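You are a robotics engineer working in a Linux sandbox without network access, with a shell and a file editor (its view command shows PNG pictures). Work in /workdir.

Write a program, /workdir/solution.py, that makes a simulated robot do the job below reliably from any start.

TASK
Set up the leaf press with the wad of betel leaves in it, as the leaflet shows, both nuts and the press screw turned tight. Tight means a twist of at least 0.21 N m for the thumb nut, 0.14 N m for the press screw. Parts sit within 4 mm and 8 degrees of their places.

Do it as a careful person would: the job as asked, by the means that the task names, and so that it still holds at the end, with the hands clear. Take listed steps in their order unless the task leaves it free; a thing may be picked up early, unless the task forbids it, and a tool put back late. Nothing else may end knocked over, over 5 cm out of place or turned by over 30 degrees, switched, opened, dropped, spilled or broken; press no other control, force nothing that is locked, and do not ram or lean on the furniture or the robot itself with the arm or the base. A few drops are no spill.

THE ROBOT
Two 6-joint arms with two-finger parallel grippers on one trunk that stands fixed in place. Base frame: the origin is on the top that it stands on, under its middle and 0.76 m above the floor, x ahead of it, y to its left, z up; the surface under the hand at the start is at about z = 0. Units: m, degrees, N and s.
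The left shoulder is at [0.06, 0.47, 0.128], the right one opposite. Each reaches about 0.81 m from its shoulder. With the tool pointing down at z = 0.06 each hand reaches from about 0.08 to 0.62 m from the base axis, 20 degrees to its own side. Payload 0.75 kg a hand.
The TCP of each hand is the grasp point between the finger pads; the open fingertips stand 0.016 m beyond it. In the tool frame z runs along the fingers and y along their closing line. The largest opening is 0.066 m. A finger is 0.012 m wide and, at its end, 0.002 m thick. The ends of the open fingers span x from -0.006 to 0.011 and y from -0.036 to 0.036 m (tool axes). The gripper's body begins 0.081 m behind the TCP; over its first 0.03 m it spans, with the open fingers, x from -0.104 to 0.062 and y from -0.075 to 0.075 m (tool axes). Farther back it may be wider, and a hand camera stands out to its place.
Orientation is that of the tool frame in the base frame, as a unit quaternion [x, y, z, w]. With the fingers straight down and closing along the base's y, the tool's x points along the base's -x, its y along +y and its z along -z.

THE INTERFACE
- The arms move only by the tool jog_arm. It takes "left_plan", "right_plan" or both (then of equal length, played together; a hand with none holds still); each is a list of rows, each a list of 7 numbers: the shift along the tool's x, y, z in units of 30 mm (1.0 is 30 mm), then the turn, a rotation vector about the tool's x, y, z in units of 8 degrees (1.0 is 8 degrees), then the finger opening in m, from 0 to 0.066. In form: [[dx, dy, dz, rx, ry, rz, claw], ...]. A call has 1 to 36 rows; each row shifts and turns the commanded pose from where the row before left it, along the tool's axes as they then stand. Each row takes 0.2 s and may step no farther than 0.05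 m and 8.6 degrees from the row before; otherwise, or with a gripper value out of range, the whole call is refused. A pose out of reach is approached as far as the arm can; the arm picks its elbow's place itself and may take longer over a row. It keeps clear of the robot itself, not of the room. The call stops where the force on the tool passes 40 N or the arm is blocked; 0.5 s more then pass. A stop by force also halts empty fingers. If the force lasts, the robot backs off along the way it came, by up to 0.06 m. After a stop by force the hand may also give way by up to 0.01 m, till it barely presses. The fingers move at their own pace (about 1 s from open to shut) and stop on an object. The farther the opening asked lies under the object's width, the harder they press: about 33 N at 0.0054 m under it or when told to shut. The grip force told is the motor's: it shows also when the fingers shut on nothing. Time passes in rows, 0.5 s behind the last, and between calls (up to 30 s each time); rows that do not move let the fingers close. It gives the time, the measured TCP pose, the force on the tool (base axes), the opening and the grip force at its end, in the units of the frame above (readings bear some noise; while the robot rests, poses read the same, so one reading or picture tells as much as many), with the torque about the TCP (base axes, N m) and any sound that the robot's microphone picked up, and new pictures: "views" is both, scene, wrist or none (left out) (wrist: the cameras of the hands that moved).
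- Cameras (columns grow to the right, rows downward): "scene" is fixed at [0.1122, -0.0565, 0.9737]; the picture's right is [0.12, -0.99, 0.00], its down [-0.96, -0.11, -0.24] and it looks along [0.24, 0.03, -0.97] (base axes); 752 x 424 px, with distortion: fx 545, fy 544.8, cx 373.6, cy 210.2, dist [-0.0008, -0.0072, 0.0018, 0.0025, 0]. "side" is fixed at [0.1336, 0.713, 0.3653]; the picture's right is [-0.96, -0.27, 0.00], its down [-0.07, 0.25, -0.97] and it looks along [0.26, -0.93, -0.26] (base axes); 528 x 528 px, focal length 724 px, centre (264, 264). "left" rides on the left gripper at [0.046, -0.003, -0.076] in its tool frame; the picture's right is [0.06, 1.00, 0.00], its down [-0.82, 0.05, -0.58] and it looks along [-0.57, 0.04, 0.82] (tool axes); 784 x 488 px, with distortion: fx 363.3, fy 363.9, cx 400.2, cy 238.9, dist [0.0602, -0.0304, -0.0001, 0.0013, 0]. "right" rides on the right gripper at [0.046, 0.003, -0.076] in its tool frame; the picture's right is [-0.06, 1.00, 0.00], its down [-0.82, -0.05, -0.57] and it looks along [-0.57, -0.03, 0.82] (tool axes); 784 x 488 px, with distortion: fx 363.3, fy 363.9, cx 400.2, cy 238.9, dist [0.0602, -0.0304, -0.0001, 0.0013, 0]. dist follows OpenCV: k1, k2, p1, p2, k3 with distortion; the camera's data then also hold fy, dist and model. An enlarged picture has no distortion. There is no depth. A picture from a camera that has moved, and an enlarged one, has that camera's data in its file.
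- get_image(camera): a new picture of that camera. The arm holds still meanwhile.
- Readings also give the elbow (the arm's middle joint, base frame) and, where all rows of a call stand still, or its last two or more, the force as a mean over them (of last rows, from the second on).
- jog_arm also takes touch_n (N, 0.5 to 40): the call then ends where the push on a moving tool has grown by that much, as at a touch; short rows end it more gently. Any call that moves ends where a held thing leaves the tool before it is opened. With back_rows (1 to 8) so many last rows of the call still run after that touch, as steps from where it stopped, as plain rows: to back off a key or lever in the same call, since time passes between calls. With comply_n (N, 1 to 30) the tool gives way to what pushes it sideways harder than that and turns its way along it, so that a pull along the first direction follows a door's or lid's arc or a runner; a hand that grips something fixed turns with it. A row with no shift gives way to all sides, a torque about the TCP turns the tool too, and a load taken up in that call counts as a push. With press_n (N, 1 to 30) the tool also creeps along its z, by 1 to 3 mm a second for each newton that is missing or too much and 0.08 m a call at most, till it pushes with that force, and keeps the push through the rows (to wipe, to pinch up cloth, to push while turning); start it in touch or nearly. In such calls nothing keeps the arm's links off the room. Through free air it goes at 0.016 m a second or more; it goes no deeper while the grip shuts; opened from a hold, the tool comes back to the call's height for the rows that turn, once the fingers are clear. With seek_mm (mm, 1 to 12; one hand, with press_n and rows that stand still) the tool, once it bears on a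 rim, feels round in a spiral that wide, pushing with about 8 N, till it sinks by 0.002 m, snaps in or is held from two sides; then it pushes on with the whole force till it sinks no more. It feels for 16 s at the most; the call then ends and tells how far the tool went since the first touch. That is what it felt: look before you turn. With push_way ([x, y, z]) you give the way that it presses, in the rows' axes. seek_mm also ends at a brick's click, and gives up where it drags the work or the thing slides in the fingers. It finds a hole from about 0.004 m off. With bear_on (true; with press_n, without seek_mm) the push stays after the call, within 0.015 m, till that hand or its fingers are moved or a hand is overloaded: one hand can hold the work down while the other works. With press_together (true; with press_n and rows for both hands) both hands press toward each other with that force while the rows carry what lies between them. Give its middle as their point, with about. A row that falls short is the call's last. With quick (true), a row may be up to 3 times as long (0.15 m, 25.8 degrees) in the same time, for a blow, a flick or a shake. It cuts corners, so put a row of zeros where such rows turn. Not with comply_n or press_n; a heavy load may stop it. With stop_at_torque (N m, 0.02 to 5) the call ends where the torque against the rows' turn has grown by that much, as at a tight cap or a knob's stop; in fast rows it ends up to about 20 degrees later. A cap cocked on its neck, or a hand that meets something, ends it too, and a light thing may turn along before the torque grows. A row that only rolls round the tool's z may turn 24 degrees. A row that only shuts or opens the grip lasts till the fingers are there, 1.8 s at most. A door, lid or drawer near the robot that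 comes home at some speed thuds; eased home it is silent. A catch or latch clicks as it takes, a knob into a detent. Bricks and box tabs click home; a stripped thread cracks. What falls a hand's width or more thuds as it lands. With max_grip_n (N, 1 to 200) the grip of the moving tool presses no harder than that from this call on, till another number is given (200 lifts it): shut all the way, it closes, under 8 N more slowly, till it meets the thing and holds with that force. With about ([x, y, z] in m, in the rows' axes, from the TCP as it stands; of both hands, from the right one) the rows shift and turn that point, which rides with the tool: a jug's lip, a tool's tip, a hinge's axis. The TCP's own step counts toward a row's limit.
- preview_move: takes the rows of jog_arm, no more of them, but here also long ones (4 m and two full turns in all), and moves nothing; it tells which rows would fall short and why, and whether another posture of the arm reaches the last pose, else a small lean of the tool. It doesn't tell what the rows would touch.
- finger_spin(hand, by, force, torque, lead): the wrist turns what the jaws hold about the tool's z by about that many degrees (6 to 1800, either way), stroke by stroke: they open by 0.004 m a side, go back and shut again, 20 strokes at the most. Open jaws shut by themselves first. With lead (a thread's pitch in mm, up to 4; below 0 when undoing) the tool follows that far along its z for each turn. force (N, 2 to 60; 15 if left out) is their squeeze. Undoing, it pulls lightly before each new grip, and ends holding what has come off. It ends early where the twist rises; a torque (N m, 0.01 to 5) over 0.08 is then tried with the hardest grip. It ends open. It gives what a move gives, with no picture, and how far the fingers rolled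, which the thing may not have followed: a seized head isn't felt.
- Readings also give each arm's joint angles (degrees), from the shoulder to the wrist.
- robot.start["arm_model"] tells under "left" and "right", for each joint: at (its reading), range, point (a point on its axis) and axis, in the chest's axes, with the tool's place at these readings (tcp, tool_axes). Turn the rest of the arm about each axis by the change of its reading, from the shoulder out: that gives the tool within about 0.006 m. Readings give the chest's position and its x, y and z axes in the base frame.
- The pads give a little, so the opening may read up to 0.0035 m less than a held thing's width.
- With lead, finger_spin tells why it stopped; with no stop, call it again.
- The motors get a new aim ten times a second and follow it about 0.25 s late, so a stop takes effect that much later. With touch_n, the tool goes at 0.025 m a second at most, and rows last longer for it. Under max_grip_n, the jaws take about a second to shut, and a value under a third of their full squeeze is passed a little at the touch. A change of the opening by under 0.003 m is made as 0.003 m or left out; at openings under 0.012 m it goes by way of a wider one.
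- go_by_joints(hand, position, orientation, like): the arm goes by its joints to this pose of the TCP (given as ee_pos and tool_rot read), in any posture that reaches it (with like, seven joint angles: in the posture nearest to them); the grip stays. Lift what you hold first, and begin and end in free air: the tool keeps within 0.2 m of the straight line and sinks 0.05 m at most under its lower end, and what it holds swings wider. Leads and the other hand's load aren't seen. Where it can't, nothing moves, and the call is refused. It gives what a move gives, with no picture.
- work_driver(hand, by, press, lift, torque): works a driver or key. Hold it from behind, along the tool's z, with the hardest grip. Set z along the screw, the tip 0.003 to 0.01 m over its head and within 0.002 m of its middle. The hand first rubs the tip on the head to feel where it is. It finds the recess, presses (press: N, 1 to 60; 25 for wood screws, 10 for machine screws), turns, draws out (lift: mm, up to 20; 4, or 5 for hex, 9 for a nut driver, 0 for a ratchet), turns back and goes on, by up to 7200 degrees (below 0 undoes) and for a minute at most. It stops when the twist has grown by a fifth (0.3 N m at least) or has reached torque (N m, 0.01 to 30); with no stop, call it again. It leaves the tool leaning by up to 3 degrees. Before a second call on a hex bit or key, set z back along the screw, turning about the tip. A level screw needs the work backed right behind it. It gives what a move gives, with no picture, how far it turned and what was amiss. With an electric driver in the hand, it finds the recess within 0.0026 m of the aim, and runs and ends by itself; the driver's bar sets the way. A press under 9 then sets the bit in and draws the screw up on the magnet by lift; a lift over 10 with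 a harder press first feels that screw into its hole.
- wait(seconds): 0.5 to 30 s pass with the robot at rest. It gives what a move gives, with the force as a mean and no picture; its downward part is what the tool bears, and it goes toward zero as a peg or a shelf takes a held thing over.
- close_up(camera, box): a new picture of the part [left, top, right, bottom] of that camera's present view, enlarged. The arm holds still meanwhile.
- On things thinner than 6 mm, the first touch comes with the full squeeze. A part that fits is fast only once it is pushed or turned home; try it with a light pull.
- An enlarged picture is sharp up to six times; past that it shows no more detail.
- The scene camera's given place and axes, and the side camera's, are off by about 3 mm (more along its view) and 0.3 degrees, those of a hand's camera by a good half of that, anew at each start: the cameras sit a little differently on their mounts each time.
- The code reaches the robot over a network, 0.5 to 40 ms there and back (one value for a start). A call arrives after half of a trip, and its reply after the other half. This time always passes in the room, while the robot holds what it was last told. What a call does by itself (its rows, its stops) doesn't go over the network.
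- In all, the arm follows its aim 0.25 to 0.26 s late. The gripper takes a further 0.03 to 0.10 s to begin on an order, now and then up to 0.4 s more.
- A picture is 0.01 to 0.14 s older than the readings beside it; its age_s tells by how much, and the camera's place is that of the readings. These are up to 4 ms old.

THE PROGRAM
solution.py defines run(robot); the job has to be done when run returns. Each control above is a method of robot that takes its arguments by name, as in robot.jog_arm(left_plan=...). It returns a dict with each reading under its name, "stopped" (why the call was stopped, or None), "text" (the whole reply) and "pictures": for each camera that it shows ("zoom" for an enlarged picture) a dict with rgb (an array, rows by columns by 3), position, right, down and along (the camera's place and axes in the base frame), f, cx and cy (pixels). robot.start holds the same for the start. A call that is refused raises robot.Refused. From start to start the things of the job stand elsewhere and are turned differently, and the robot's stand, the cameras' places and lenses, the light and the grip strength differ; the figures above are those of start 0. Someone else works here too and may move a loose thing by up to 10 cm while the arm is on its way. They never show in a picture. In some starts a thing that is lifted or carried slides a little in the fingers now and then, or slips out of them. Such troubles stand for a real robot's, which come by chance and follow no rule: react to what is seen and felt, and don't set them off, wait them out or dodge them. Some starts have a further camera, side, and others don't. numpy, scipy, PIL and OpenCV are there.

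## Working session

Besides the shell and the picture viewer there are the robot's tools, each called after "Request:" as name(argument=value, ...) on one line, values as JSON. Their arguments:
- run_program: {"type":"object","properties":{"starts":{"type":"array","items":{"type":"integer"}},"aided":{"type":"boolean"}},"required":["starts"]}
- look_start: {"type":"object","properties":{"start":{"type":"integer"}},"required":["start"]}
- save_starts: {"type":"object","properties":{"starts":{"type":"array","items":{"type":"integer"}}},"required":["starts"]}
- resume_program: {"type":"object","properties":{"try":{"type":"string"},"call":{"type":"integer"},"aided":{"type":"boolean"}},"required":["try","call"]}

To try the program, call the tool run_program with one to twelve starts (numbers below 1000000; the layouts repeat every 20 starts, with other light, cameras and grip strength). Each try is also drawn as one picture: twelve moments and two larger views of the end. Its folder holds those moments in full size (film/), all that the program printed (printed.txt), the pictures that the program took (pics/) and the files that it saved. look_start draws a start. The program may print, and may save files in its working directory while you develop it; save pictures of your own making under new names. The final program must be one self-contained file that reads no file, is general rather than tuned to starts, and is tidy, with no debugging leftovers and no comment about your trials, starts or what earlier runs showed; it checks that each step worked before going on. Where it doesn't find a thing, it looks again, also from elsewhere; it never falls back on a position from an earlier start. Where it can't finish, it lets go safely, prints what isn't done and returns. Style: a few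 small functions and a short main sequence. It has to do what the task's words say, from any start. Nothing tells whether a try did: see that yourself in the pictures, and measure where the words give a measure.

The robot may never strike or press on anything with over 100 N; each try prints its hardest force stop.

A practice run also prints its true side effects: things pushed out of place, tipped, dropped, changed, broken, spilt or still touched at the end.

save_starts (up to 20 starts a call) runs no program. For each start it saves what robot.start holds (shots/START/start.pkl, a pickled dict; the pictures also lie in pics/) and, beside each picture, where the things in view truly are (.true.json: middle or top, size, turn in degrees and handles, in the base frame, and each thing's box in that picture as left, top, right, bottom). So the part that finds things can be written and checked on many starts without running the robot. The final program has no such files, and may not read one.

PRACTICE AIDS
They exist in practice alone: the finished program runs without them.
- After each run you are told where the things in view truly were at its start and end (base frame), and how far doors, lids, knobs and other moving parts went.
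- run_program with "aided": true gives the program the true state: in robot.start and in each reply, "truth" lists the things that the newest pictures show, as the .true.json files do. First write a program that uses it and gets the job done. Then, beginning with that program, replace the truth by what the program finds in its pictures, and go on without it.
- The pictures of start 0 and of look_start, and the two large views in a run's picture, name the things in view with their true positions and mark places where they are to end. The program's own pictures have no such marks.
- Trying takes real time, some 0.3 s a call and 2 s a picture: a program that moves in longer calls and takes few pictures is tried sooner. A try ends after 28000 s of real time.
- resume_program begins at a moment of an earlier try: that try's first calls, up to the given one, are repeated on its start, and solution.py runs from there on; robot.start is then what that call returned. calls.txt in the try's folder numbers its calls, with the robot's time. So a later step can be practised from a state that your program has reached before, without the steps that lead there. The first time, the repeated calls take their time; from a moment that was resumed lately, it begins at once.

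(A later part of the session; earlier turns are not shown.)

```bash
cd /workdir && cat src/f_room.py src/g_arm.py src/h_plan.py
```

```text
class Room:
    """How high things stand over each spot of the table, to keep the hand clear of them."""
    CORNER, SIZE, STEP = np.array([-0.2, -0.78]), (640, 1040), 0.0015
    MARGINS = (1, 2, 4, 8)

    def __init__(self, things, dishes):
        x, y = self.CORNER[:, None, None] + np.mgrid[:self.SIZE[0], :self.SIZE[1]] * self.STEP
        self.height = np.where((np.hypot(x, y) < 0.05) | ((x < 0) & (abs(y) < 0.05)), 1, 0).astype(np.float32)
        boards = np.vstack([thing.points for thing in things if "board" in thing.kind])
        self.far = boards[:, 0].max()
        self.height = np.maximum(self.height, np.clip((x - self.far - 0.015) * 1.5, 0, 0.28)).astype(np.float32)
        self.sides = boards[:, 1].min() - 0.015, boards[:, 1].max() + 0.015
        np.maximum.at(self.height, self.cells(dishes[(dishes[:, 1] < self.sides[0]) | (dishes[:, 1] > self.sides[1])]), 0.03)
        for thing in things:
            P = apply(thing.T, thing.shape.skin)
            np.maximum.at(self.height, self.cells(P), P[:, 2].astype(np.float32))
        self.wider = np.stack([cv2.dilate(self.height, disc(r)) for r in self.MARGINS], axis=-1)

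    def cells(self, P):
        return tuple(np.clip(((P[:, :2] - self.CORNER) / self.STEP + 0.5).astype(int), 0, np.array(self.SIZE) - 1).T)

    def clearance(self, P, above=0.001):
        """How many of the sideways margins these points keep."""
        return int((self.wider[self.cells(P)] + above < P[:, 2:]).all(axis=0).sum())

    def risk(self, P):
        """What it costs to pass with these points."""
        room = (P[:, 2:] - self.wider[self.cells(P)]).min(axis=0)
        return (10, 1, 0.2, 0.03, 0)[(room > (-0.002, 0.002, 0.008, 0.02)).sum()] + 3 * self.trespass(P)

    def ground(self, P):
        """The lowest and the highest of what lies under these points and close around them."""
        around = np.vstack([P + (x, y, 0) for x in (-0.004, 0.004) for y in (-0.004, 0.004)])
        heights = self.height[self.cells(around)]
        return heights.min(), heights.max()

    def bears(self, P, slack):
        """Whether a thing with these points rests on something, neither in the air nor inside something else."""
        sunk = self.height[self.cells(P)] - P[:, 2]
        return sunk.max() > -slack and (sunk > slack).mean() < 0.25

    def between_boards(self, P):
        return (P[..., 1] > self.sides[0] - 0.02) & (P[..., 1] < self.sides[1] + 0.02) & (P[..., 0] < self.far + 0.02)

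    def trespass(self, P):
        """How far the points reach, low down, past the boards' outer edges, where the other dishes stand."""
        y = P[P[:, 2] < 0.055, 1]
        return max(0, self.sides[0] - y.min(), y.max() - self.sides[1]) if len(y) else 0

    def in_sight(self, eye, point):
        P = between(point + unit(eye - point) * 0.012, eye, 0.003)
        return self.clearance(P) > 1
DOWN = np.diag([-1.0, 1.0, -1.0])
OPEN = 0.066
POLE = np.array([-0.03, 0.0])
SAG = np.radians([0, -0.3, 0.1, 0, 0, 0])
FRICTION = np.radians([0.22, 0.6, 0.55, 0.15, 0.25, 0.25])
SLACK = np.radians([0.035, 0.08, 0.1, 0.08, 0.1, 0.2])
PACE = 1 / np.radians([3.5, 3, 5, 7, 7, 8])


class Trouble(Exception):
    """A step didn't work."""


class Moved(Trouble):
    """The frame or a board isn't where it was."""


class Arm:
    """One arm. Poses are true ones in the cloth's frame; the joints' own errors are learnt from the hand's pictures."""

    def __init__(self, robot, side):
        self.robot, self.side = robot, side
        chest = pose(np.array(robot.start["chest axes"], float).T, robot.start["chest position"])
        self.told = self.true = Linkage(apply(chest, robot.start["arm_model"][side]["point"][1]))
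        self.doubt = np.diag(np.square([0.02, 0.02, 0.02, 0.06, 0.06, 0.04, 0.01, 0.008, 0.004, 0.006, 0.006, 0.001, 0.001, 0.002]))
        self.claw, self.lead, self.held, self.placed = OPEN, SAG, None, False
        self.take(robot.start)
        self.aim = self.seen_at = self.q
        self.lens = View(robot.start["pictures"][side])
        self.eye = self.calibrate(self.lens)

    def take(self, reply):
        get = lambda key: reply[f"{self.side}_{key}"]
        self.read = pose(Rotation.from_quat(get("tool_rot")).as_matrix(), get("ee_pos"))
        self.q, self.width, self.reply = self.told.solve(self.read), get("grip_width"), reply
        self.force, self.twist = np.array(get("ft_force")), -self.read[:3, 2] @ get("moment")
        return reply

    @property
    def tool(self):
        return self.true.forward(self.q)

    def calibrate(self, view):
        """The camera's pose on the hand, from the fingers in its picture."""
        view.T = inv(self.read) @ view.told
        fingers = Fingers(self.width)
        tries = [fit(fingers, pose(p=(x, y, 0)), [view], [0.002] * 3 + [0.003] * 3, (0.001, 0.0005, 0.0003, 0.0002), about=np.eye(4))
                 for x in (-0.003, 0, 0.003) for y in (-0.002, 0, 0.002)]
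        return inv(max(tries, key=lambda t: t[1])[0]) @ view.T

    def look(self, cloth):
        """A picture of the hand's camera, placed by the cloth in it; the arm learns where it truly is."""
        view = View(self.robot.get_image(camera=self.side)["pictures"][self.side], self.lens.white)
        fingers = Fingers(self.width)
        for piece in fingers.both(Fingers.WEDGE) + fingers.both(Fingers.ROOT):
            view.cover(piece, 3, self.eye)
        clear = view.free.copy()
        if self.held:
            for piece in self.held.shape.pieces:
                view.cover(apply(self.held.in_hand, piece), 8, self.eye)
        self.placed |= self.learn(cloth, view)
        view.free, view.T = clear, self.tool @ self.eye
        return view

    def learn(self, cloth, view):
        """Corrects the arm's errors by the cloth in the picture, unless that is too little to outweigh what is known."""
        self.doubt[:6, :6] += np.eye(6) * (0.0004 + 0.0006 * np.abs(self.q - self.seen_at).max()) ** 2
        self.seen_at, start = self.q, self.true.errors
        camera = lambda errors: Linkage(self.told.shoulder, errors).forward(self.q) @ self.eye
        J = np.array([gap(camera(start + 1e-5 * e), camera(start)) * 1e5 for e in np.eye(len(start))]).T
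        expected = J @ self.doubt @ J.T
        for rough in (False, True)[int(np.trace(expected[:3, :3]) > 0.004 ** 2):]:
            found = cloth.locate(view, camera(start), rough)
            if found:
                T, noise, count = found
                weight, off = np.linalg.inv(expected + noise + np.diag([0.0001] * 3 + [0.0004] * 3) ** 2), gap(T, camera(start))
                if count >= (25 if rough else 10) and off @ weight @ off < 40 + count:
                    gain, errors = self.doubt @ J.T @ weight, start
                    for _ in range(3):
                        errors = start + gain @ (gap(T, camera(errors)) + J @ (errors - start))
                    self.true, self.doubt = Linkage(self.told.shoulder, errors), self.doubt - gain @ J @ self.doubt
                    return True
        return False

    def rows_to(self, aim):
        """The rows that take the commanded pose to that of these joint angles."""
        start = self.told.forward(self.aim)
        move, self.aim = gap(self.told.forward(aim), start), aim
        n = 1 + int(max(np.linalg.norm(move[:3]) / 0.048, np.degrees(np.linalg.norm(move[3:])) / 8.4))
        axes = [rot(move[3:] * i / n) @ start[:3, :3] for i in range(n)]
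        return [[*(move[:3] @ R / n / 0.03), *(np.degrees(move[3:] @ R) / n / 8), self.claw] for R in axes]

    def still(self, n):
        return [[0] * 6 + [self.claw]] * n

    def play(self, rows, may_stop=False, **options):
        """Runs the rows and tells whether they were stopped. Trouble where they shouldn't be, or the part has left the fingers."""
        for i in range(0, len(rows), 36):
            plan = [[float(v) for v in row] for row in rows[i:i + 36]]
            stopped = self.take(self.robot.jog_arm(**{self.side + "_plan": plan}, **options))["stopped"]
            short = any("out of reach" in key for key in self.reply)
            if stopped or "press_n" in options:
                self.aim, self.lead = self.q, np.zeros(6)
            elif short:
                self.aim = self.q + self.lead
            if self.held and (self.width < 0.004 or "left the tool" in str(stopped)):
                self.held, lost, T = None, self.held, self.tool @ self.held.in_hand
                lost.T = lifted(T, 0.004 - apply(T, lost.shape.points)[:, 2].min())
                raise Trouble(f"the {lost.kind} left the fingers")
            if short or (stopped and not may_stop):
                raise Trouble(stopped or f"the {self.side} arm falls short")
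        return bool(stopped)

    def follow(self, path, rest=1):
        """Goes through these joint angles. Each joint's aim leads it by what its friction holds back,
        and by what it fell short of in the last move."""
        at, short, rows = self.q, self.aim - self.q - self.lead, []
        for q in np.clip(path, *Linkage.LIMITS):
            moves = abs(q - at) > SLACK
            self.lead = np.where(moves, SAG + FRICTION * np.sign(q - at), self.lead)
            at = np.where(moves, q, at)
            rows += self.rows_to(at + self.lead + short)
        self.play(rows + self.still(rest))

    def roll(self, angle, rest=0, pace=24, **options):
        """Turns the last joint alone, by at most pace degrees a row."""
        n = 1 + int(abs(np.degrees(angle)) / pace)
        self.aim = self.aim + angle * np.eye(6)[5]
        return self.play([[0] * 5 + [np.degrees(angle) / n / 8, self.claw]] * n + self.still(rest), **options)

    def go(self, goal, step=0.01):
        """Goes straight to goal, or as far as the arm stretches."""
        start = self.tool
        move = gap(self.toward(start, goal), start)
        n = 1 + int(max(np.linalg.norm(move[:3]) / step, np.linalg.norm(move[3:]) / (8 * step)))
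        self.follow([self.true.solve(nudge(start, move * i / n)) for i in range(1, n + 1)])

    def toward(self, start, goal):
        """The last pose on the line from start to goal that the arm reaches."""
        line = (nudge(start, gap(goal, start) * share) for share in np.linspace(1, 0, 11))
        return next((T for T in line if self.strain(T) < np.inf), start)

    def ease(self, goal, way=-UP, point=(0, 0, 0.02), within=1, steer=0.8):
        """Feels its way in small steps till the point of the tool is at its place in goal, or till the hand bears on something.
        Where it arrives too far to the side, it takes a new run-up. Gives how much of the way is left."""
        free, left, point, run_ups = max(2, -self.force @ way), np.inf, pose(p=point), 2
        for _ in range(25):
            miss, before, push = gap(goal @ point, self.tool @ point), left, -self.force @ way
            left = miss[:3] @ way
            miss[:3] -= way * left
            moving = before - left > 0.0008
            if push > free + (5 if moving else 3.2):
                break
            free += 0.25 * moving * (push - free)
            step = np.clip(0.7 * left, 0.0015, 0.006)
            if left < 0.001:
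                if not run_ups or max(np.linalg.norm(miss[:3]), -left / 2) < within:
                    break
                step, run_ups = left - 0.005, run_ups - 1
            self.follow([self.true.solve(nudge(self.tool @ point, steer * miss + np.r_[way * step, 0, 0, 0]) @ inv(point))], 0)
        return left

    def seek(self):
        """Presses down lightly and feels round for the hole."""
        self.relax()
        self.play(self.still(4), may_stop=True, press_n=6, seek_mm=4, push_way=[float(v) for v in -self.tool[2, :3]])

    def relax(self):
        """Takes the push off whatever the hand touches."""
        self.lead = SAG
        self.play(self.rows_to(self.q + self.lead))

    def fingers(self, opening, force=None):
        self.claw = float(np.clip(opening, 0, OPEN))
        self.play(self.still(4), **({"max_grip_n": force} if force else {}))

    @property
    def parking(self):
        return downward(0, (0.25, self.told.shoulder[1], 0.27))

    def cloud(self):
        hand = hand_points(max(self.claw, self.width))
        return np.vstack([hand, apply(self.held.in_hand, self.held.shape.points)]) if self.held else hand

    def cramped(self, T):
        """Whether the arm at this pose comes too near the camera's post or its own base."""
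        base, wrist, shares = self.told.shoulder, apply(T, -self.true.hand), np.array([[0], [0.25], [0.5], [1]])
        arm, hand = wrist + shares * (base - wrist), wrist + shares * (T[:3, 3] - wrist)
        return near(POLE, 0.125)(np.vstack([arm, hand])).any() or near(base, 0.18)(hand).any()

    def strain(self, T):
        """How awkward a pose is for the arm; infinite out of reach."""
        spare = np.degrees(self.true.spare(self.true.solve(T)))
        if (spare < (2, 1, 4, 3, 1, 3)).any() or self.cramped(T):
            return np.inf
        return (np.clip(1 - spare / (20, 10, 35, 20, 12, 25), 0, 1) ** 2).sum() * 2 + 1 + T[2, 2]

    def travel(self, goal, room):
        """Goes to goal by the shortest of some ways that keeps well clear of everything."""
        cloud, start, end = self.cloud(), self.q, self.true.solve(goal)
        raised = lambda q, a: np.clip(q + np.radians(a) * np.array([0, -1, 0.3, 0, 0.7 * np.cos(q[3]), 0]), *Linkage.LIMITS)
        rng = np.random.default_rng(0)
        ways = [[start, raised(start, a), raised(end, b), end] for a in (0, 5, 10, 18, 28) for b in (0, 5, 10, 18, 28)]
        ways += [[start, raised(start, a), raised((start + end) / 2 + rng.normal(0, 0.3, 6), 20), raised(end, a), end] for a in (0, 5, 12) * 20]
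        length = lambda way: np.linalg.norm(np.diff(way, axis=0)[:, :3], axis=1).sum()
        least, best = 25, None
        for way in sorted(ways, key=length):
            path, cost = joint_line(way), length(way)
            for q in np.vstack([np.linspace(a, b, 4)[1:] for a, b in zip([start, *path], path)]):
                if cost > least:
                    break
                T = self.true.forward(q)
                cost += room.risk(apply(T, cloud)) + 2 * self.cramped(T)
            if cost < least:
                least, best = cost, path
        if best is None:
            raise Trouble(f"the {self.side} arm finds no clear way")
        self.lead = self.aim - self.q
        self.follow(best, 2)


def joint_line(way):
    """Joint angles through these corners, a row's worth apart."""
    return np.vstack([between(a * PACE, b * PACE, 1)[1:] / PACE for a, b in zip(way, way[1:]) if (a != b).any()] or way[-1:])


def close_up(robot, camera, view, point, radius):
    middle = view.project(np.asarray(point, float))
    half = view.K[0, 0] * radius / np.linalg.norm(view.eye - point)
    size = np.array(view.rgb.shape[1::-1])
    half = np.minimum(max(half, size[1] / 12) * size / size[1], size / 2)
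    if np.any(middle < 0) or np.any(middle > size):
        return None
    middle = np.clip(middle, half, size - half)
    box = [int(v) for v in (*(middle - half), *(middle + half))]
    return View(robot.close_up(camera=camera, box=box)["pictures"]["zoom"], view.white)


def downward(yaw, p):
    """The tool pointing down; at yaw 0 its camera looks along the base's x."""
    return pose(rot(UP * yaw) @ DOWN, p)
PADS, TIPS = 0.003, 0.0169  # the middle of the pads along the tool's x, and the finger ends along its z
SIGHT = np.array([-0.47, 0, 0.88])  # from the hand's camera to the pads
TURNING = (45, -45, 60, -60, 75, -75, 90, -90, 105, -105, 120, -120, 135, -135)
# kind: the squeeze, and its grips: the width there, the fingers' opening round that, the height on the part's axis,
# how far the finger ends go past that, and the leans of the tool from the axis
GRIPS = {
    "beaker": (15, [(0.058, 0.066, 0.046, 0.005, (0, 15, -15)), (0.058, 0.066, 0.026, 0.006, TURNING)]),
    "basket": (15, [(0.0486, 0.06, 0.043, 0.006, (0, 15, -15)), (0.0486, 0.06, 0.018, 0.006, TURNING[6:]), (0.0486, 0.06, 0.041, 0.005, TURNING[:6])]),
    "wad": (1.2, [(0.033, 0.048, 0.011, 0.0035, (0, 15, -15)), (0.033, 0.048, 0.009, 0.004, TURNING[:8])]),
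    "piston": (10, [(0.016, 0.032, 0.039, 0.007, (0, 15, -15, 30, -30)), (0.016, 0.032, 0.027, 0.005, TURNING)]),
    "crossbar": (30, [(0.03, 0.042, 0.0055, 0.0025, (0, 15, -15, 25, -25))]),
    "nut": (19, [(0.027, 0.04, 0.009, 0.005, (0, 6, -6, 20, -20, 35, -35)), (0.027, 0.04, 0.009, 0.004, TURNING)]),
    "screw": (22, [(0.04, 0.057, 0.054, 0.01, (0, 6, -6, 20, -20)), (0.04, 0.057, 0.054, 0.008, TURNING),
                   (0.012, 0.028, 0.01, 0.007, TURNING[10:] + (150, -150))]),
}
# kind: how far it goes down its thread, the thread's pitch, and the twist that is asked for
THREADS = {"nut": (0.0065, 0.00125, 0.21), "screw": (0.01, 0.00175, 0.14)}


class Thing:
    """T: its pose, None while it is held or not found. views: the hand's pictures that last showed it.
    not_at: spots where it was looked for in vain. askew: it may lie tilted without showing it."""

    def __init__(self, kind):
        self.kind, self.shape = kind, SHAPES[kind]
        self.T = self.in_hand = self.seat = None
        self.views, self.not_at, self.seated, self.askew = [], [], False, False

    @property
    def points(self):
        return apply(self.T, self.shape.points)

    @property
    def middle(self):
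        return apply(self.T, self.shape.middle)

    def spins(self, T):
        """The turns about its own axis that leave the part at T as it is, the first with its y axis level."""
        if self.kind == "crossbar":
            return np.array([0, np.pi])
        return np.arctan2(T[2, 1], T[2, 0]) + (SPINS if abs(T[2, 2]) > 0.5 else SPINS[::12])


class Place:
    """A pose for a part, on a host or on the table. rim: how high over it the part may meet an edge.
    floor: how high over it the finger ends have to stay. snug: it leaves the part next to no play. tipped: the part falls flat from it."""

    def __init__(self, local, host=None, rim=0.0, floor=-1.0, snug=False, tipped=False):
        self.local, self.host, self.rim, self.floor, self.snug, self.tipped, self.misses = local, host, rim, floor, snug, tipped, 0

    @property
    def T(self):
        return self.host.T @ self.local if self.host else self.local

    def fall(self, grasp):
        """From how high a part in this grasp has to be let go."""
        return max(0, self.floor - apply(grasp.T, grasp.hand)[:, 2].min())


class Grasp:
    """The tool's pose T in a part's frame, the hand's points as it opens there, and what speaks against this grasp and against seating with it.
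    The camera should look at a thread aslant from above, and the wad falls straightest from upright fingers."""

    def __init__(self, kind, T, width, opening, cost=0):
        self.T, self.width, self.opening, self.cost, self.hand = T, width, opening, cost, hand_points(opening)
        self.lean, steep = np.degrees(np.arccos(np.clip(-T[2, 2], -1, 1))), -T[2, :3] @ SIGHT
        self.seating = max(0, 25 * (steep - 0.87), 12 * (0.4 - steep)) if kind in THREADS else float(kind == "wad" and self.lean > 5)
        if abs(T[2, 1]) > 0.14 or self.lean > (100 if kind in THREADS else 35):
            self.seating = np.inf


def grasps(kind):
    """The tool leans about its closing line and, to take a bar that lies askew by its edges or its faces, rolls.
    Low parts may be taken less deep, and the bar off its middle."""
    ways = [(0, 0, lean, *grip) for *grip, leans in GRIPS[kind][1] for lean in leans]
    if kind == "crossbar":
        ways += [(0, roll, 0, 0.03, 0.042, 0.0055, 0.0045) for roll in (12, -12, 20, -20)]
        ways = [(x, *way[1:]) for way in ways for x in (0, 0.02, -0.02)]
        ways += [(x, roll, 0, 0.011, 0.022, 0.0055, -0.005) for roll in (82, -82, 90, -90) for x in (0.023, -0.023)]
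    return [Grasp(kind, pose(rot([np.radians(roll), 0, 0]) @ turn_y(np.radians(lean)) @ DOWN, (x, 0, height)) @ pose(p=(-PADS, 0, depth - less - TIPS)),
                  width, opening, 40 * abs(x) + 400 * less + 0.3 * (0 < abs(lean) < 10) + 0.03 * min(abs(roll), 90 - abs(roll)))
            for x, roll, lean, width, opening, height, depth in ways for less in (0, 0.0025)[:1 + (kind in ("crossbar", "nut"))]]


def held_grasp(arm):
    return Grasp(arm.held.kind, inv(arm.held.in_hand), arm.width, arm.width + 0.012)


def effort(arm, room, hand, tool, lift):
    """How hard it is to work at this tool pose, and to leave it backward or upward; infinite where it can't be done."""
    cost = arm.strain(tool)
    if cost == np.inf or arm.strain(backed(tool, 0.015)) == np.inf:
        return np.inf
    P = apply(tool, hand)
    margin = min(room.clearance(P), room.clearance(P - 0.02 * tool[:3, 2]))
    return max(cost, arm.strain(lifted(tool, lift))) + (np.inf, 2.5, 0.8, 0.2, 0)[margin] + 25 * room.trespass(P)


def best_spin(arm, grasp, room, thing, place=None, lift=0.03):
    """The effort of taking the part with this grasp, or of leaving it at the place, and the part's easiest turn for that."""
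    extra = grasp.seating if place is thing.seat else 0
    if extra == np.inf:
        return extra, 0
    T, lift = (lifted(place.T, place.fall(grasp)), max(0, place.rim - place.fall(grasp)) + 0.012) if place else (thing.T, lift)
    tools = [(spun(T, angle) @ grasp.T, angle) for angle in thing.spins(T)]
    return min((extra + effort(arm, room, grasp.hand, tool, lift) + 0.05 * abs(arm.true.solve(tool) - arm.q).max(), angle) for tool, angle in tools)


def stands(room, kind):
    """Free level places to set a part down on, upright and lying, or the bar flat and tipped, the roomiest first."""
    tall = cv2.distanceTransform((room.height < 0.01).astype(np.uint8), cv2.DIST_L2, 3) * room.STEP
    spots = np.array([(x, y, 0) for x in np.arange(0.1, room.far - 0.03, 0.015) for y in np.arange(room.sides[0] + 0.04, room.sides[1] - 0.04, 0.015)])
    spots = spots[np.argsort(0.15 * abs(spots[:, 1]) - np.minimum(tall[room.cells(spots)], 0.09))]
    bar = kind == "crossbar"
    stances = [(0, yaw) for yaw in (SPINS[:12:3] if bar else SPINS[:int(kind != "screw")])]
    stances += [(angle, yaw) for yaw in SPINS[::3] for angle in ((30, 50) if bar else LOOKS[kind][3][:1])]
    places = []
    for angle, yaw in stances:
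        T, taken = resting(kind, angle, yaw, np.zeros(3)), []
        P = apply(T, SHAPES[kind].points[::3])
        for spot in spots:
            if len(taken) < (3 if angle or bar else 8) and all(np.linalg.norm(spot - other) > 0.08 for other in taken):
                low, high = room.ground(P * 1.15 + spot)
                if high < min(0.009, low + 0.001) and room.clearance(P + spot + UP * 0.012) == 4:
                    taken.append(spot)
                    places.append(Place(pose(T[:3, :3], T[:3, 3] + spot + UP * high), tipped=bar and angle > 0))
    return places


def route(arms, room, thing):
    """The first move of the easiest way for the part to its seat, straight or with new grasps at stops on the table:
    the arm, its grasp, and the place to bring the part to."""
    efforts = lambda holds, places: np.array([[best_spin(*hold, room, thing, place)[0] for hold in holds] for place in places])
    holds = [(arm, grasp) for grasp in grasps(thing.kind) for arm in arms]
    first = [(arm, held_grasp(arm)) for arm in arms if arm.held] or holds
    costs = np.array([grasp.cost for _, grasp in holds])
    taking = efforts(holds, [None])[0] + costs if first is holds else 0
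    places = [thing.seat]
    total = taking + efforts(first, places)
    if total.min() > 2.5 or thing.askew:
        places += stands(room, thing.kind)
        table = efforts(holds, places)
        hops = (table[:, None] + table[None] + costs).min(axis=2) + 2
        onward = np.where([place.tipped for place in places], 8, np.r_[0, hops[1:, 0]])
        for _ in range(2):
            onward = np.minimum(onward, (hops + onward).min(axis=1))
        total = taking + (table if first is holds else efforts(first, places)) + onward[:, None]
        total[0] += 50 * thing.askew
    if total.min() == np.inf:
        raise Trouble(f"no way to bring the {thing.kind} to its place")
    place, hold = np.unravel_index(total.argmin(), total.shape)
    return *first[hold], places[place]


def viewpoint(arm, room, point, distance, unlike=()):
    """A clear tool pose from which the hand's camera sees the point, from another side than the views in unlike."""
    options, cloud = [], arm.cloud() if arm.held else hand_points(OPEN)
    for yaw in SPINS:
        for far, lean in ((1, 0), (1, -0.3), (1, 0.3), (1.15, 0.15), (1.3, 0), (1.3, 0.35), (1.7, 0), (1.7, 0.35), (1.7, -0.35)):
            R = turn_z(yaw) @ turn_y(-lean) @ DOWN
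            way = R @ arm.eye[:3, 2]
            T = pose(R, point - way * distance * far - R @ arm.eye[:3, 3])
            same = max([way @ unit(point - view.eye) for view in unlike], default=0)
            cost = arm.strain(T) + 2 * far + 0.2 * abs(arm.true.solve(T) - arm.q).max() + 15 * max(0, same - 0.85)
            options.append((cost, len(options), T))
    for cost, _, T in sorted(options):
        P = apply(T, cloud)
        if cost < np.inf and P[:, 2].min() > 0.068 and room.clearance(P, 0.025) == 4 and room.in_sight(apply(T, arm.eye[:3, 3]), point):
            return T
    return None
```

```bash
cd /workdir && cat src/i_bench.py
```

```text
# the least scores of a fit to a thing on the table, and to one in the fingers
FOUND = {"blue board": 0.22, "teal board": 0.22, "frame": 0.22, "crossbar": 0.3, "basket": 0.32, "beaker": 0.33, "piston": 0.27,
         "wad": 0.2, "screw": 0.26, "nut": 0.4}
HELD = {"crossbar": 0.3, "basket": 0.27, "beaker": 0.24, "piston": 0.18, "wad": 0.13, "screw": 0.3, "nut": 0.35}
SLEEVE = (0.075, 0, 0.034)
GRIPPED = np.array([0.002, 0.002, 0.0001, 0.02, 0.02, 0.03])
SLID = np.array([0.003, 0.001, 0.003, 0.03, 0.12, 0.03])
FAST = np.array([0.0004, 0.0004, 1e-4, 1e-4, 1e-4, 0.003])
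SIDEWAYS = np.array([0.003, 0.003, 1e-4, 1e-4, 1e-4, 1e-4])


class Bench:
    """The robot at its table, and what it knows of the things there. One arm is busy at a time; the other is parked."""

    def __init__(self, robot):
        self.robot, self.arms = robot, [Arm(robot, side) for side in ("left", "right")]
        self.boards = [Thing("blue board"), Thing("teal board")]
        self.frame = Thing("frame")
        self.parts = [Thing(kind) for kind in ("crossbar", "basket", "beaker", "piston", "wad", "screw", "nut", "nut")]
        self.busy = self.scene = self.first = self.cloth = None

    def known(self, without=None):
        return [thing for thing in [*self.boards, self.frame, *self.parts] if thing.T is not None and thing is not without]

    def room(self, without=None):
        return Room(self.known(without), self.cloth.dishes if self.cloth else np.zeros((0, 2)))

    def around(self, thing):
        """The shapes and poses of what may hide the thing."""
        others = [(other.shape, other.T) for other in self.known(thing) if other not in self.boards]
        return others + [(arm.held.shape, arm.tool @ arm.held.in_hand) for arm in self.arms if arm.held]

    def shift(self, thing, T):
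        """Notes a new pose; what is seated goes along with the frame."""
        for part in self.parts:
            if part.seated and thing is self.frame:
                part.T = T @ inv(thing.T) @ part.T
        thing.T = T

    def begin(self):
        for arm in self.arms:
            arm.follow(joint_line([arm.q, arm.true.solve(arm.parking)]))
        self.survey()
        for part in self.parts:
            part.T = next(iter(self.search(part, self.scene, self.room().between_boards, fallen=False)), None)
        self.first, self.cloth = self.scene[0], Cloth(self.scene, self.known())

    def survey(self):
        """Takes the scene camera's pictures with both arms parked, and finds the boards and the frame in them."""
        self.use(None)
        for _ in range(3):
            whole = View(self.robot.get_image(camera="scene")["pictures"]["scene"], self.first and self.first.white)
            pieces = [close_up(self.robot, "scene", whole, np.array([x, y, 0]), 0.135) for x in (0.2, 0.42) for y in (-0.22, 0, 0.22)]
            self.scene = [whole] + [view for view in pieces if view]
            if all([self.place(thing) for thing in (*self.boards, self.frame)]):
                return
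        raise Trouble("the frame and the boards aren't to be seen")

    def place(self, thing):
        """Finds a board or the frame in the scene camera's pictures. A pose that they bear out stays, as the hands' are sharper."""
        if thing.T is not None:
            T, score, _ = best_fit(thing.kind, [thing.T], self.scene[1:], self.around(thing))
            if score > FOUND[thing.kind] and np.linalg.norm(apply(T, thing.shape.points) - thing.points, axis=1).max() < 0.008:
                return True
        T = find_board(thing.kind, self.scene[1:]) if thing in self.boards else next(iter(self.search(thing, self.scene, least=1)), None)
        if T is not None:
            self.shift(thing, spun(T, np.pi) if thing is self.frame and thing.T is not None and T[:3, 0] @ thing.T[:3, 0] < 0 else T)
        return thing.T is not None

    def candidates(self, thing, views, where, fallen=True, count=4):
        """Groups of poses that the thing may have in these pictures from one eye, away from the other parts."""
        taken = [part.middle for part in self.parts if part.T is not None and thing not in (part, self.frame)] + thing.not_at
        taken += [apply(self.boards[1].T, SLEEVE)] if thing.kind == "nut" else []
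        eye = views[0].eye

        def allowed(P):
            rays, ok = unit(P - eye), where(P) & ~np.any([near(arm.told.shoulder, 0.14)(P) for arm in self.arms], axis=0)
            if thing.kind == "crossbar":
                ok &= (abs(apply(inv(self.frame.T), P)[..., :2]) > self.frame.shape.boxes[0, 1, :2]).any(axis=-1)
            for spot in taken:
                ok &= rays @ unit(spot - eye) < np.cos(0.016 / np.linalg.norm(spot - eye))
            return ok
        return guesses(thing.kind, views, allowed, count, fallen)

    def search(self, thing, views, where=near(UP, 1), fallen=True, least=0.65):
        """The poses at which something looks like the thing in these pictures from one eye, the likeliest first."""
        found = []
        for tries in self.candidates(thing, views, where, fallen):
            middle = apply(tries[0], thing.shape.middle)
            sharp = [view for border in (120, 60, 20) for view in views[1:] if view.shows(middle, border)][:1]
            T, score, sight = best_fit(thing.kind, tries, sharp or views[:1], self.around(thing))
            found.append((T, score * min(1, sight / 0.6) * (0.7 if views[1:] and not sharp else 1)))
        return self.likely(thing, found, least, 0.012)

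    def likely(self, thing, fits, least, slack):
        """Of these poses and scores, the poses that fit well enough and that the thing can rest in; the best first, and upright counts."""
        room, steepest = thing in self.parts and self.room(thing), max(LOOKS[thing.kind][3], default=0) + 25
        fits = sorted(fits, key=lambda result: -result[1] * (1.15 if result[0][2, 2] > 0.5 else 1))
        return [T for T, score, *_ in fits if score > least * FOUND[thing.kind] and np.degrees(np.arccos(np.clip(T[2, 2], -1, 1))) < steepest
                and (not room or room.bears(apply(T, thing.shape.points), slack))]

    def use(self, arm):
        """Parks the other arm. An arm learns from high up where it truly is before it goes near anything."""
        if self.busy not in (None, arm):
            self.busy.travel(self.busy.parking, self.room())
        self.busy, views = arm, []
        for x in (0.15, 0.3, 0.1, 0.4, 0.2) if arm else ():
            if not arm.placed:
                views += self.look_at(np.array([x, self.frame.T[1, 3], 0]), 0.4, views)
        if arm and not arm.placed:
            raise Trouble(f"the {arm.side} hand's camera finds no bearings")

    def look_at(self, point, distance, unlike=()):
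        """The busy hand's picture of the point, in a list that is empty where it can't get one."""
        arm, room = self.busy, self.room()
        T = viewpoint(arm, room, point, distance, unlike)
        if T is None:
            return []
        arm.travel(T, room)
        if not arm.held and arm.claw < OPEN:
            arm.fingers(OPEN)
        return [arm.look(self.cloth)]

    def look_round(self, point, distance, count):
        """Pictures of the point from several sides, by the nearer hand if it can."""
        for arm in sorted(self.arms, key=lambda arm: abs(arm.told.shoulder[1] - point[1]) - 0.12 * (arm is self.busy)):
            self.use(arm)
            views = []
            for _ in range(count):
                views += self.look_at(point, distance, views)
            if views:
                return views
        return []

    def confirm(self, thing, views):
        """Fits a thing again where it was; what stands fast stays close to that, unless another pose fits clearly better.
        False where these pictures should show it there and don't."""
        fixed, others = thing.seated or thing not in self.parts, self.around(thing)
        T, score, sight = best_fit(thing.kind, [thing.T], views, others, ON_TABLE if fixed else LOOSE)
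        kept = refit(thing.kind, thing.T, views, FAST, (0.0008, 0.0005, 0.0004), others)
        if fixed and score < 1.3 * kept[1]:
            T, score, sight = kept
        if score > FOUND[thing.kind] and sight > (0.1 if T is kept[0] else 0.3):
            self.shift(thing, T)
        return score > 0.65 * FOUND[thing.kind] or sight < 0.5

    def sight(self, place, view):
        """Fits the place's host again, and for a thread the stud or the hole itself."""
        for host in dict.fromkeys([self.frame, place.host]):
            if not self.confirm(host, [view]):
                raise Moved(f"the {host.kind} has moved")
        if self.busy.held.kind in THREADS:
            mouth = Detail(host.shape, place.local[:3, 3] + UP * place.rim)
            fits = [fit(mouth, pose(p=(x, y, 0)) @ host.T, [view], SIDEWAYS, (0.001, 0.0005, 0.0003, 0.0002), self.around(host), host.T)
                    for x in (0, 0.002, -0.002) for y in (0, 0.002, -0.002)]
            T, found, sight = max(fits, key=lambda result: result[1] - 30 * np.linalg.norm(gap(result[0], host.T)))
            if found > 0.4 and sight > 0.6:
                self.shift(host, T)

    def inspect(self, part, least):
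        """Finds the part's exact pose near where it is thought to be, and checks on its neighbours. False if it isn't there."""
        spot, results = part.middle, []
        views = self.look_round(np.r_[spot[:2], part.points[:, 2].max()], 0.17, 2)
        if views:
            groups = [[part.T], fallen_poses(part.kind, spot + UP, spot)]
            groups += [tries for view in views for tries in self.candidates(part, [view], near(spot, 0.07), count=1)]
            results = [best_fit(part.kind, tries, views, self.around(part)) for tries in groups]
        found = self.likely(part, results, least, 0.007)
        part.T, part.views, part.not_at = (found[0], views, []) if found else (None, [], part.not_at + [spot])
        for thing in self.known(part) if views else ():
            if not thing.seated and np.linalg.norm(thing.middle - spot) < 0.17 and not self.confirm(thing, views):
                if thing not in self.parts:
                    raise Moved(f"the {thing.kind} has moved")
                thing.T = next(iter(self.search(thing, views[-1:], near(thing.middle, 0.12), least=1.1)), thing.T)
        return part.T is not None

    def sightings(self, part):
        """Poses that the part may have: where it was, where the scene has changed, in its seat, elsewhere between the boards,
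        and wherever else the hands' cameras show something like it."""
        yield part.T
        self.survey()
        changed, room = changes(self.scene[0], self.first), self.room()
        fresh = self.search(part, self.scene, changed)
        yield from fresh[:1] + [part.seat.T] + fresh[1:5]
        yield from self.search(part, self.scene, room.between_boards)[:3]
        for y in np.linspace(*room.sides, 4):
            for x in (0.15, 0.3, 0.45):
                for view in self.look_round(np.array([x, y, 0]), 0.28, 1):
                    yield from self.search(part, [view], lambda P: changed(P) | room.between_boards(P), least=1)[:1]

    def find(self, part):
        """Makes sure of the part's pose."""
        for count, part.T in enumerate(self.sightings(part)):
            if part.T is None or any(np.linalg.norm(part.middle - spot) < 0.012 for spot in part.not_at):
                part.T = None
            elif self.inspect(part, least=1 if count else 0.8):
                return
        part.not_at = []
        raise Trouble(f"the {part.kind} isn't to be found")

    def check_hand(self, carried=True):
        """A picture of the busy hand, by which the part's pose in its fingers is fitted anew.
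        One picture tells little of the depth, so that is kept unless the part shows to have slid."""
        arm, part = self.busy, self.busy.held
        view = arm.look(self.cloth)
        own = copy.copy(view)
        own.T = arm.eye

        def slid(shifts, turns):
            pivot, turns = pose(p=(PADS, 0, 0.01)), (0,) if part.kind == "wad" else turns
            return best_fit(part.kind, [nudge(pivot, np.r_[x, 0, z, 0, a, 0]) @ inv(pivot) @ part.in_hand
                                        for x, z in shifts for a in turns], [own], spread=SLID)
        T, score, _ = slid([(0, 0), (0, 0.004)], (0, 0.2, -0.2))
        seen = [unit(apply(place, part.shape.middle) - own.eye) for place in (T, part.in_hand)]
        if score < 1.3 * HELD[part.kind]:
            T, score, _ = slid([(x, z) for x in (0, 0.005, -0.005) for z in (0, 0.005, -0.005, 0.01)], np.linspace(-0.75, 0.75, 7))
        elif not carried or (np.linalg.norm(seen[0] - seen[1]) < 0.012 and np.linalg.norm(gap(T, part.in_hand)[3:]) < 0.06):
            kept, kept_score, _ = best_fit(part.kind, [part.in_hand], [own], spread=GRIPPED)
            T = kept if kept_score > 0.8 * score else T
        if score > HELD[part.kind]:
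            part.in_hand = T
        else:
            part.askew = True
        return view
```

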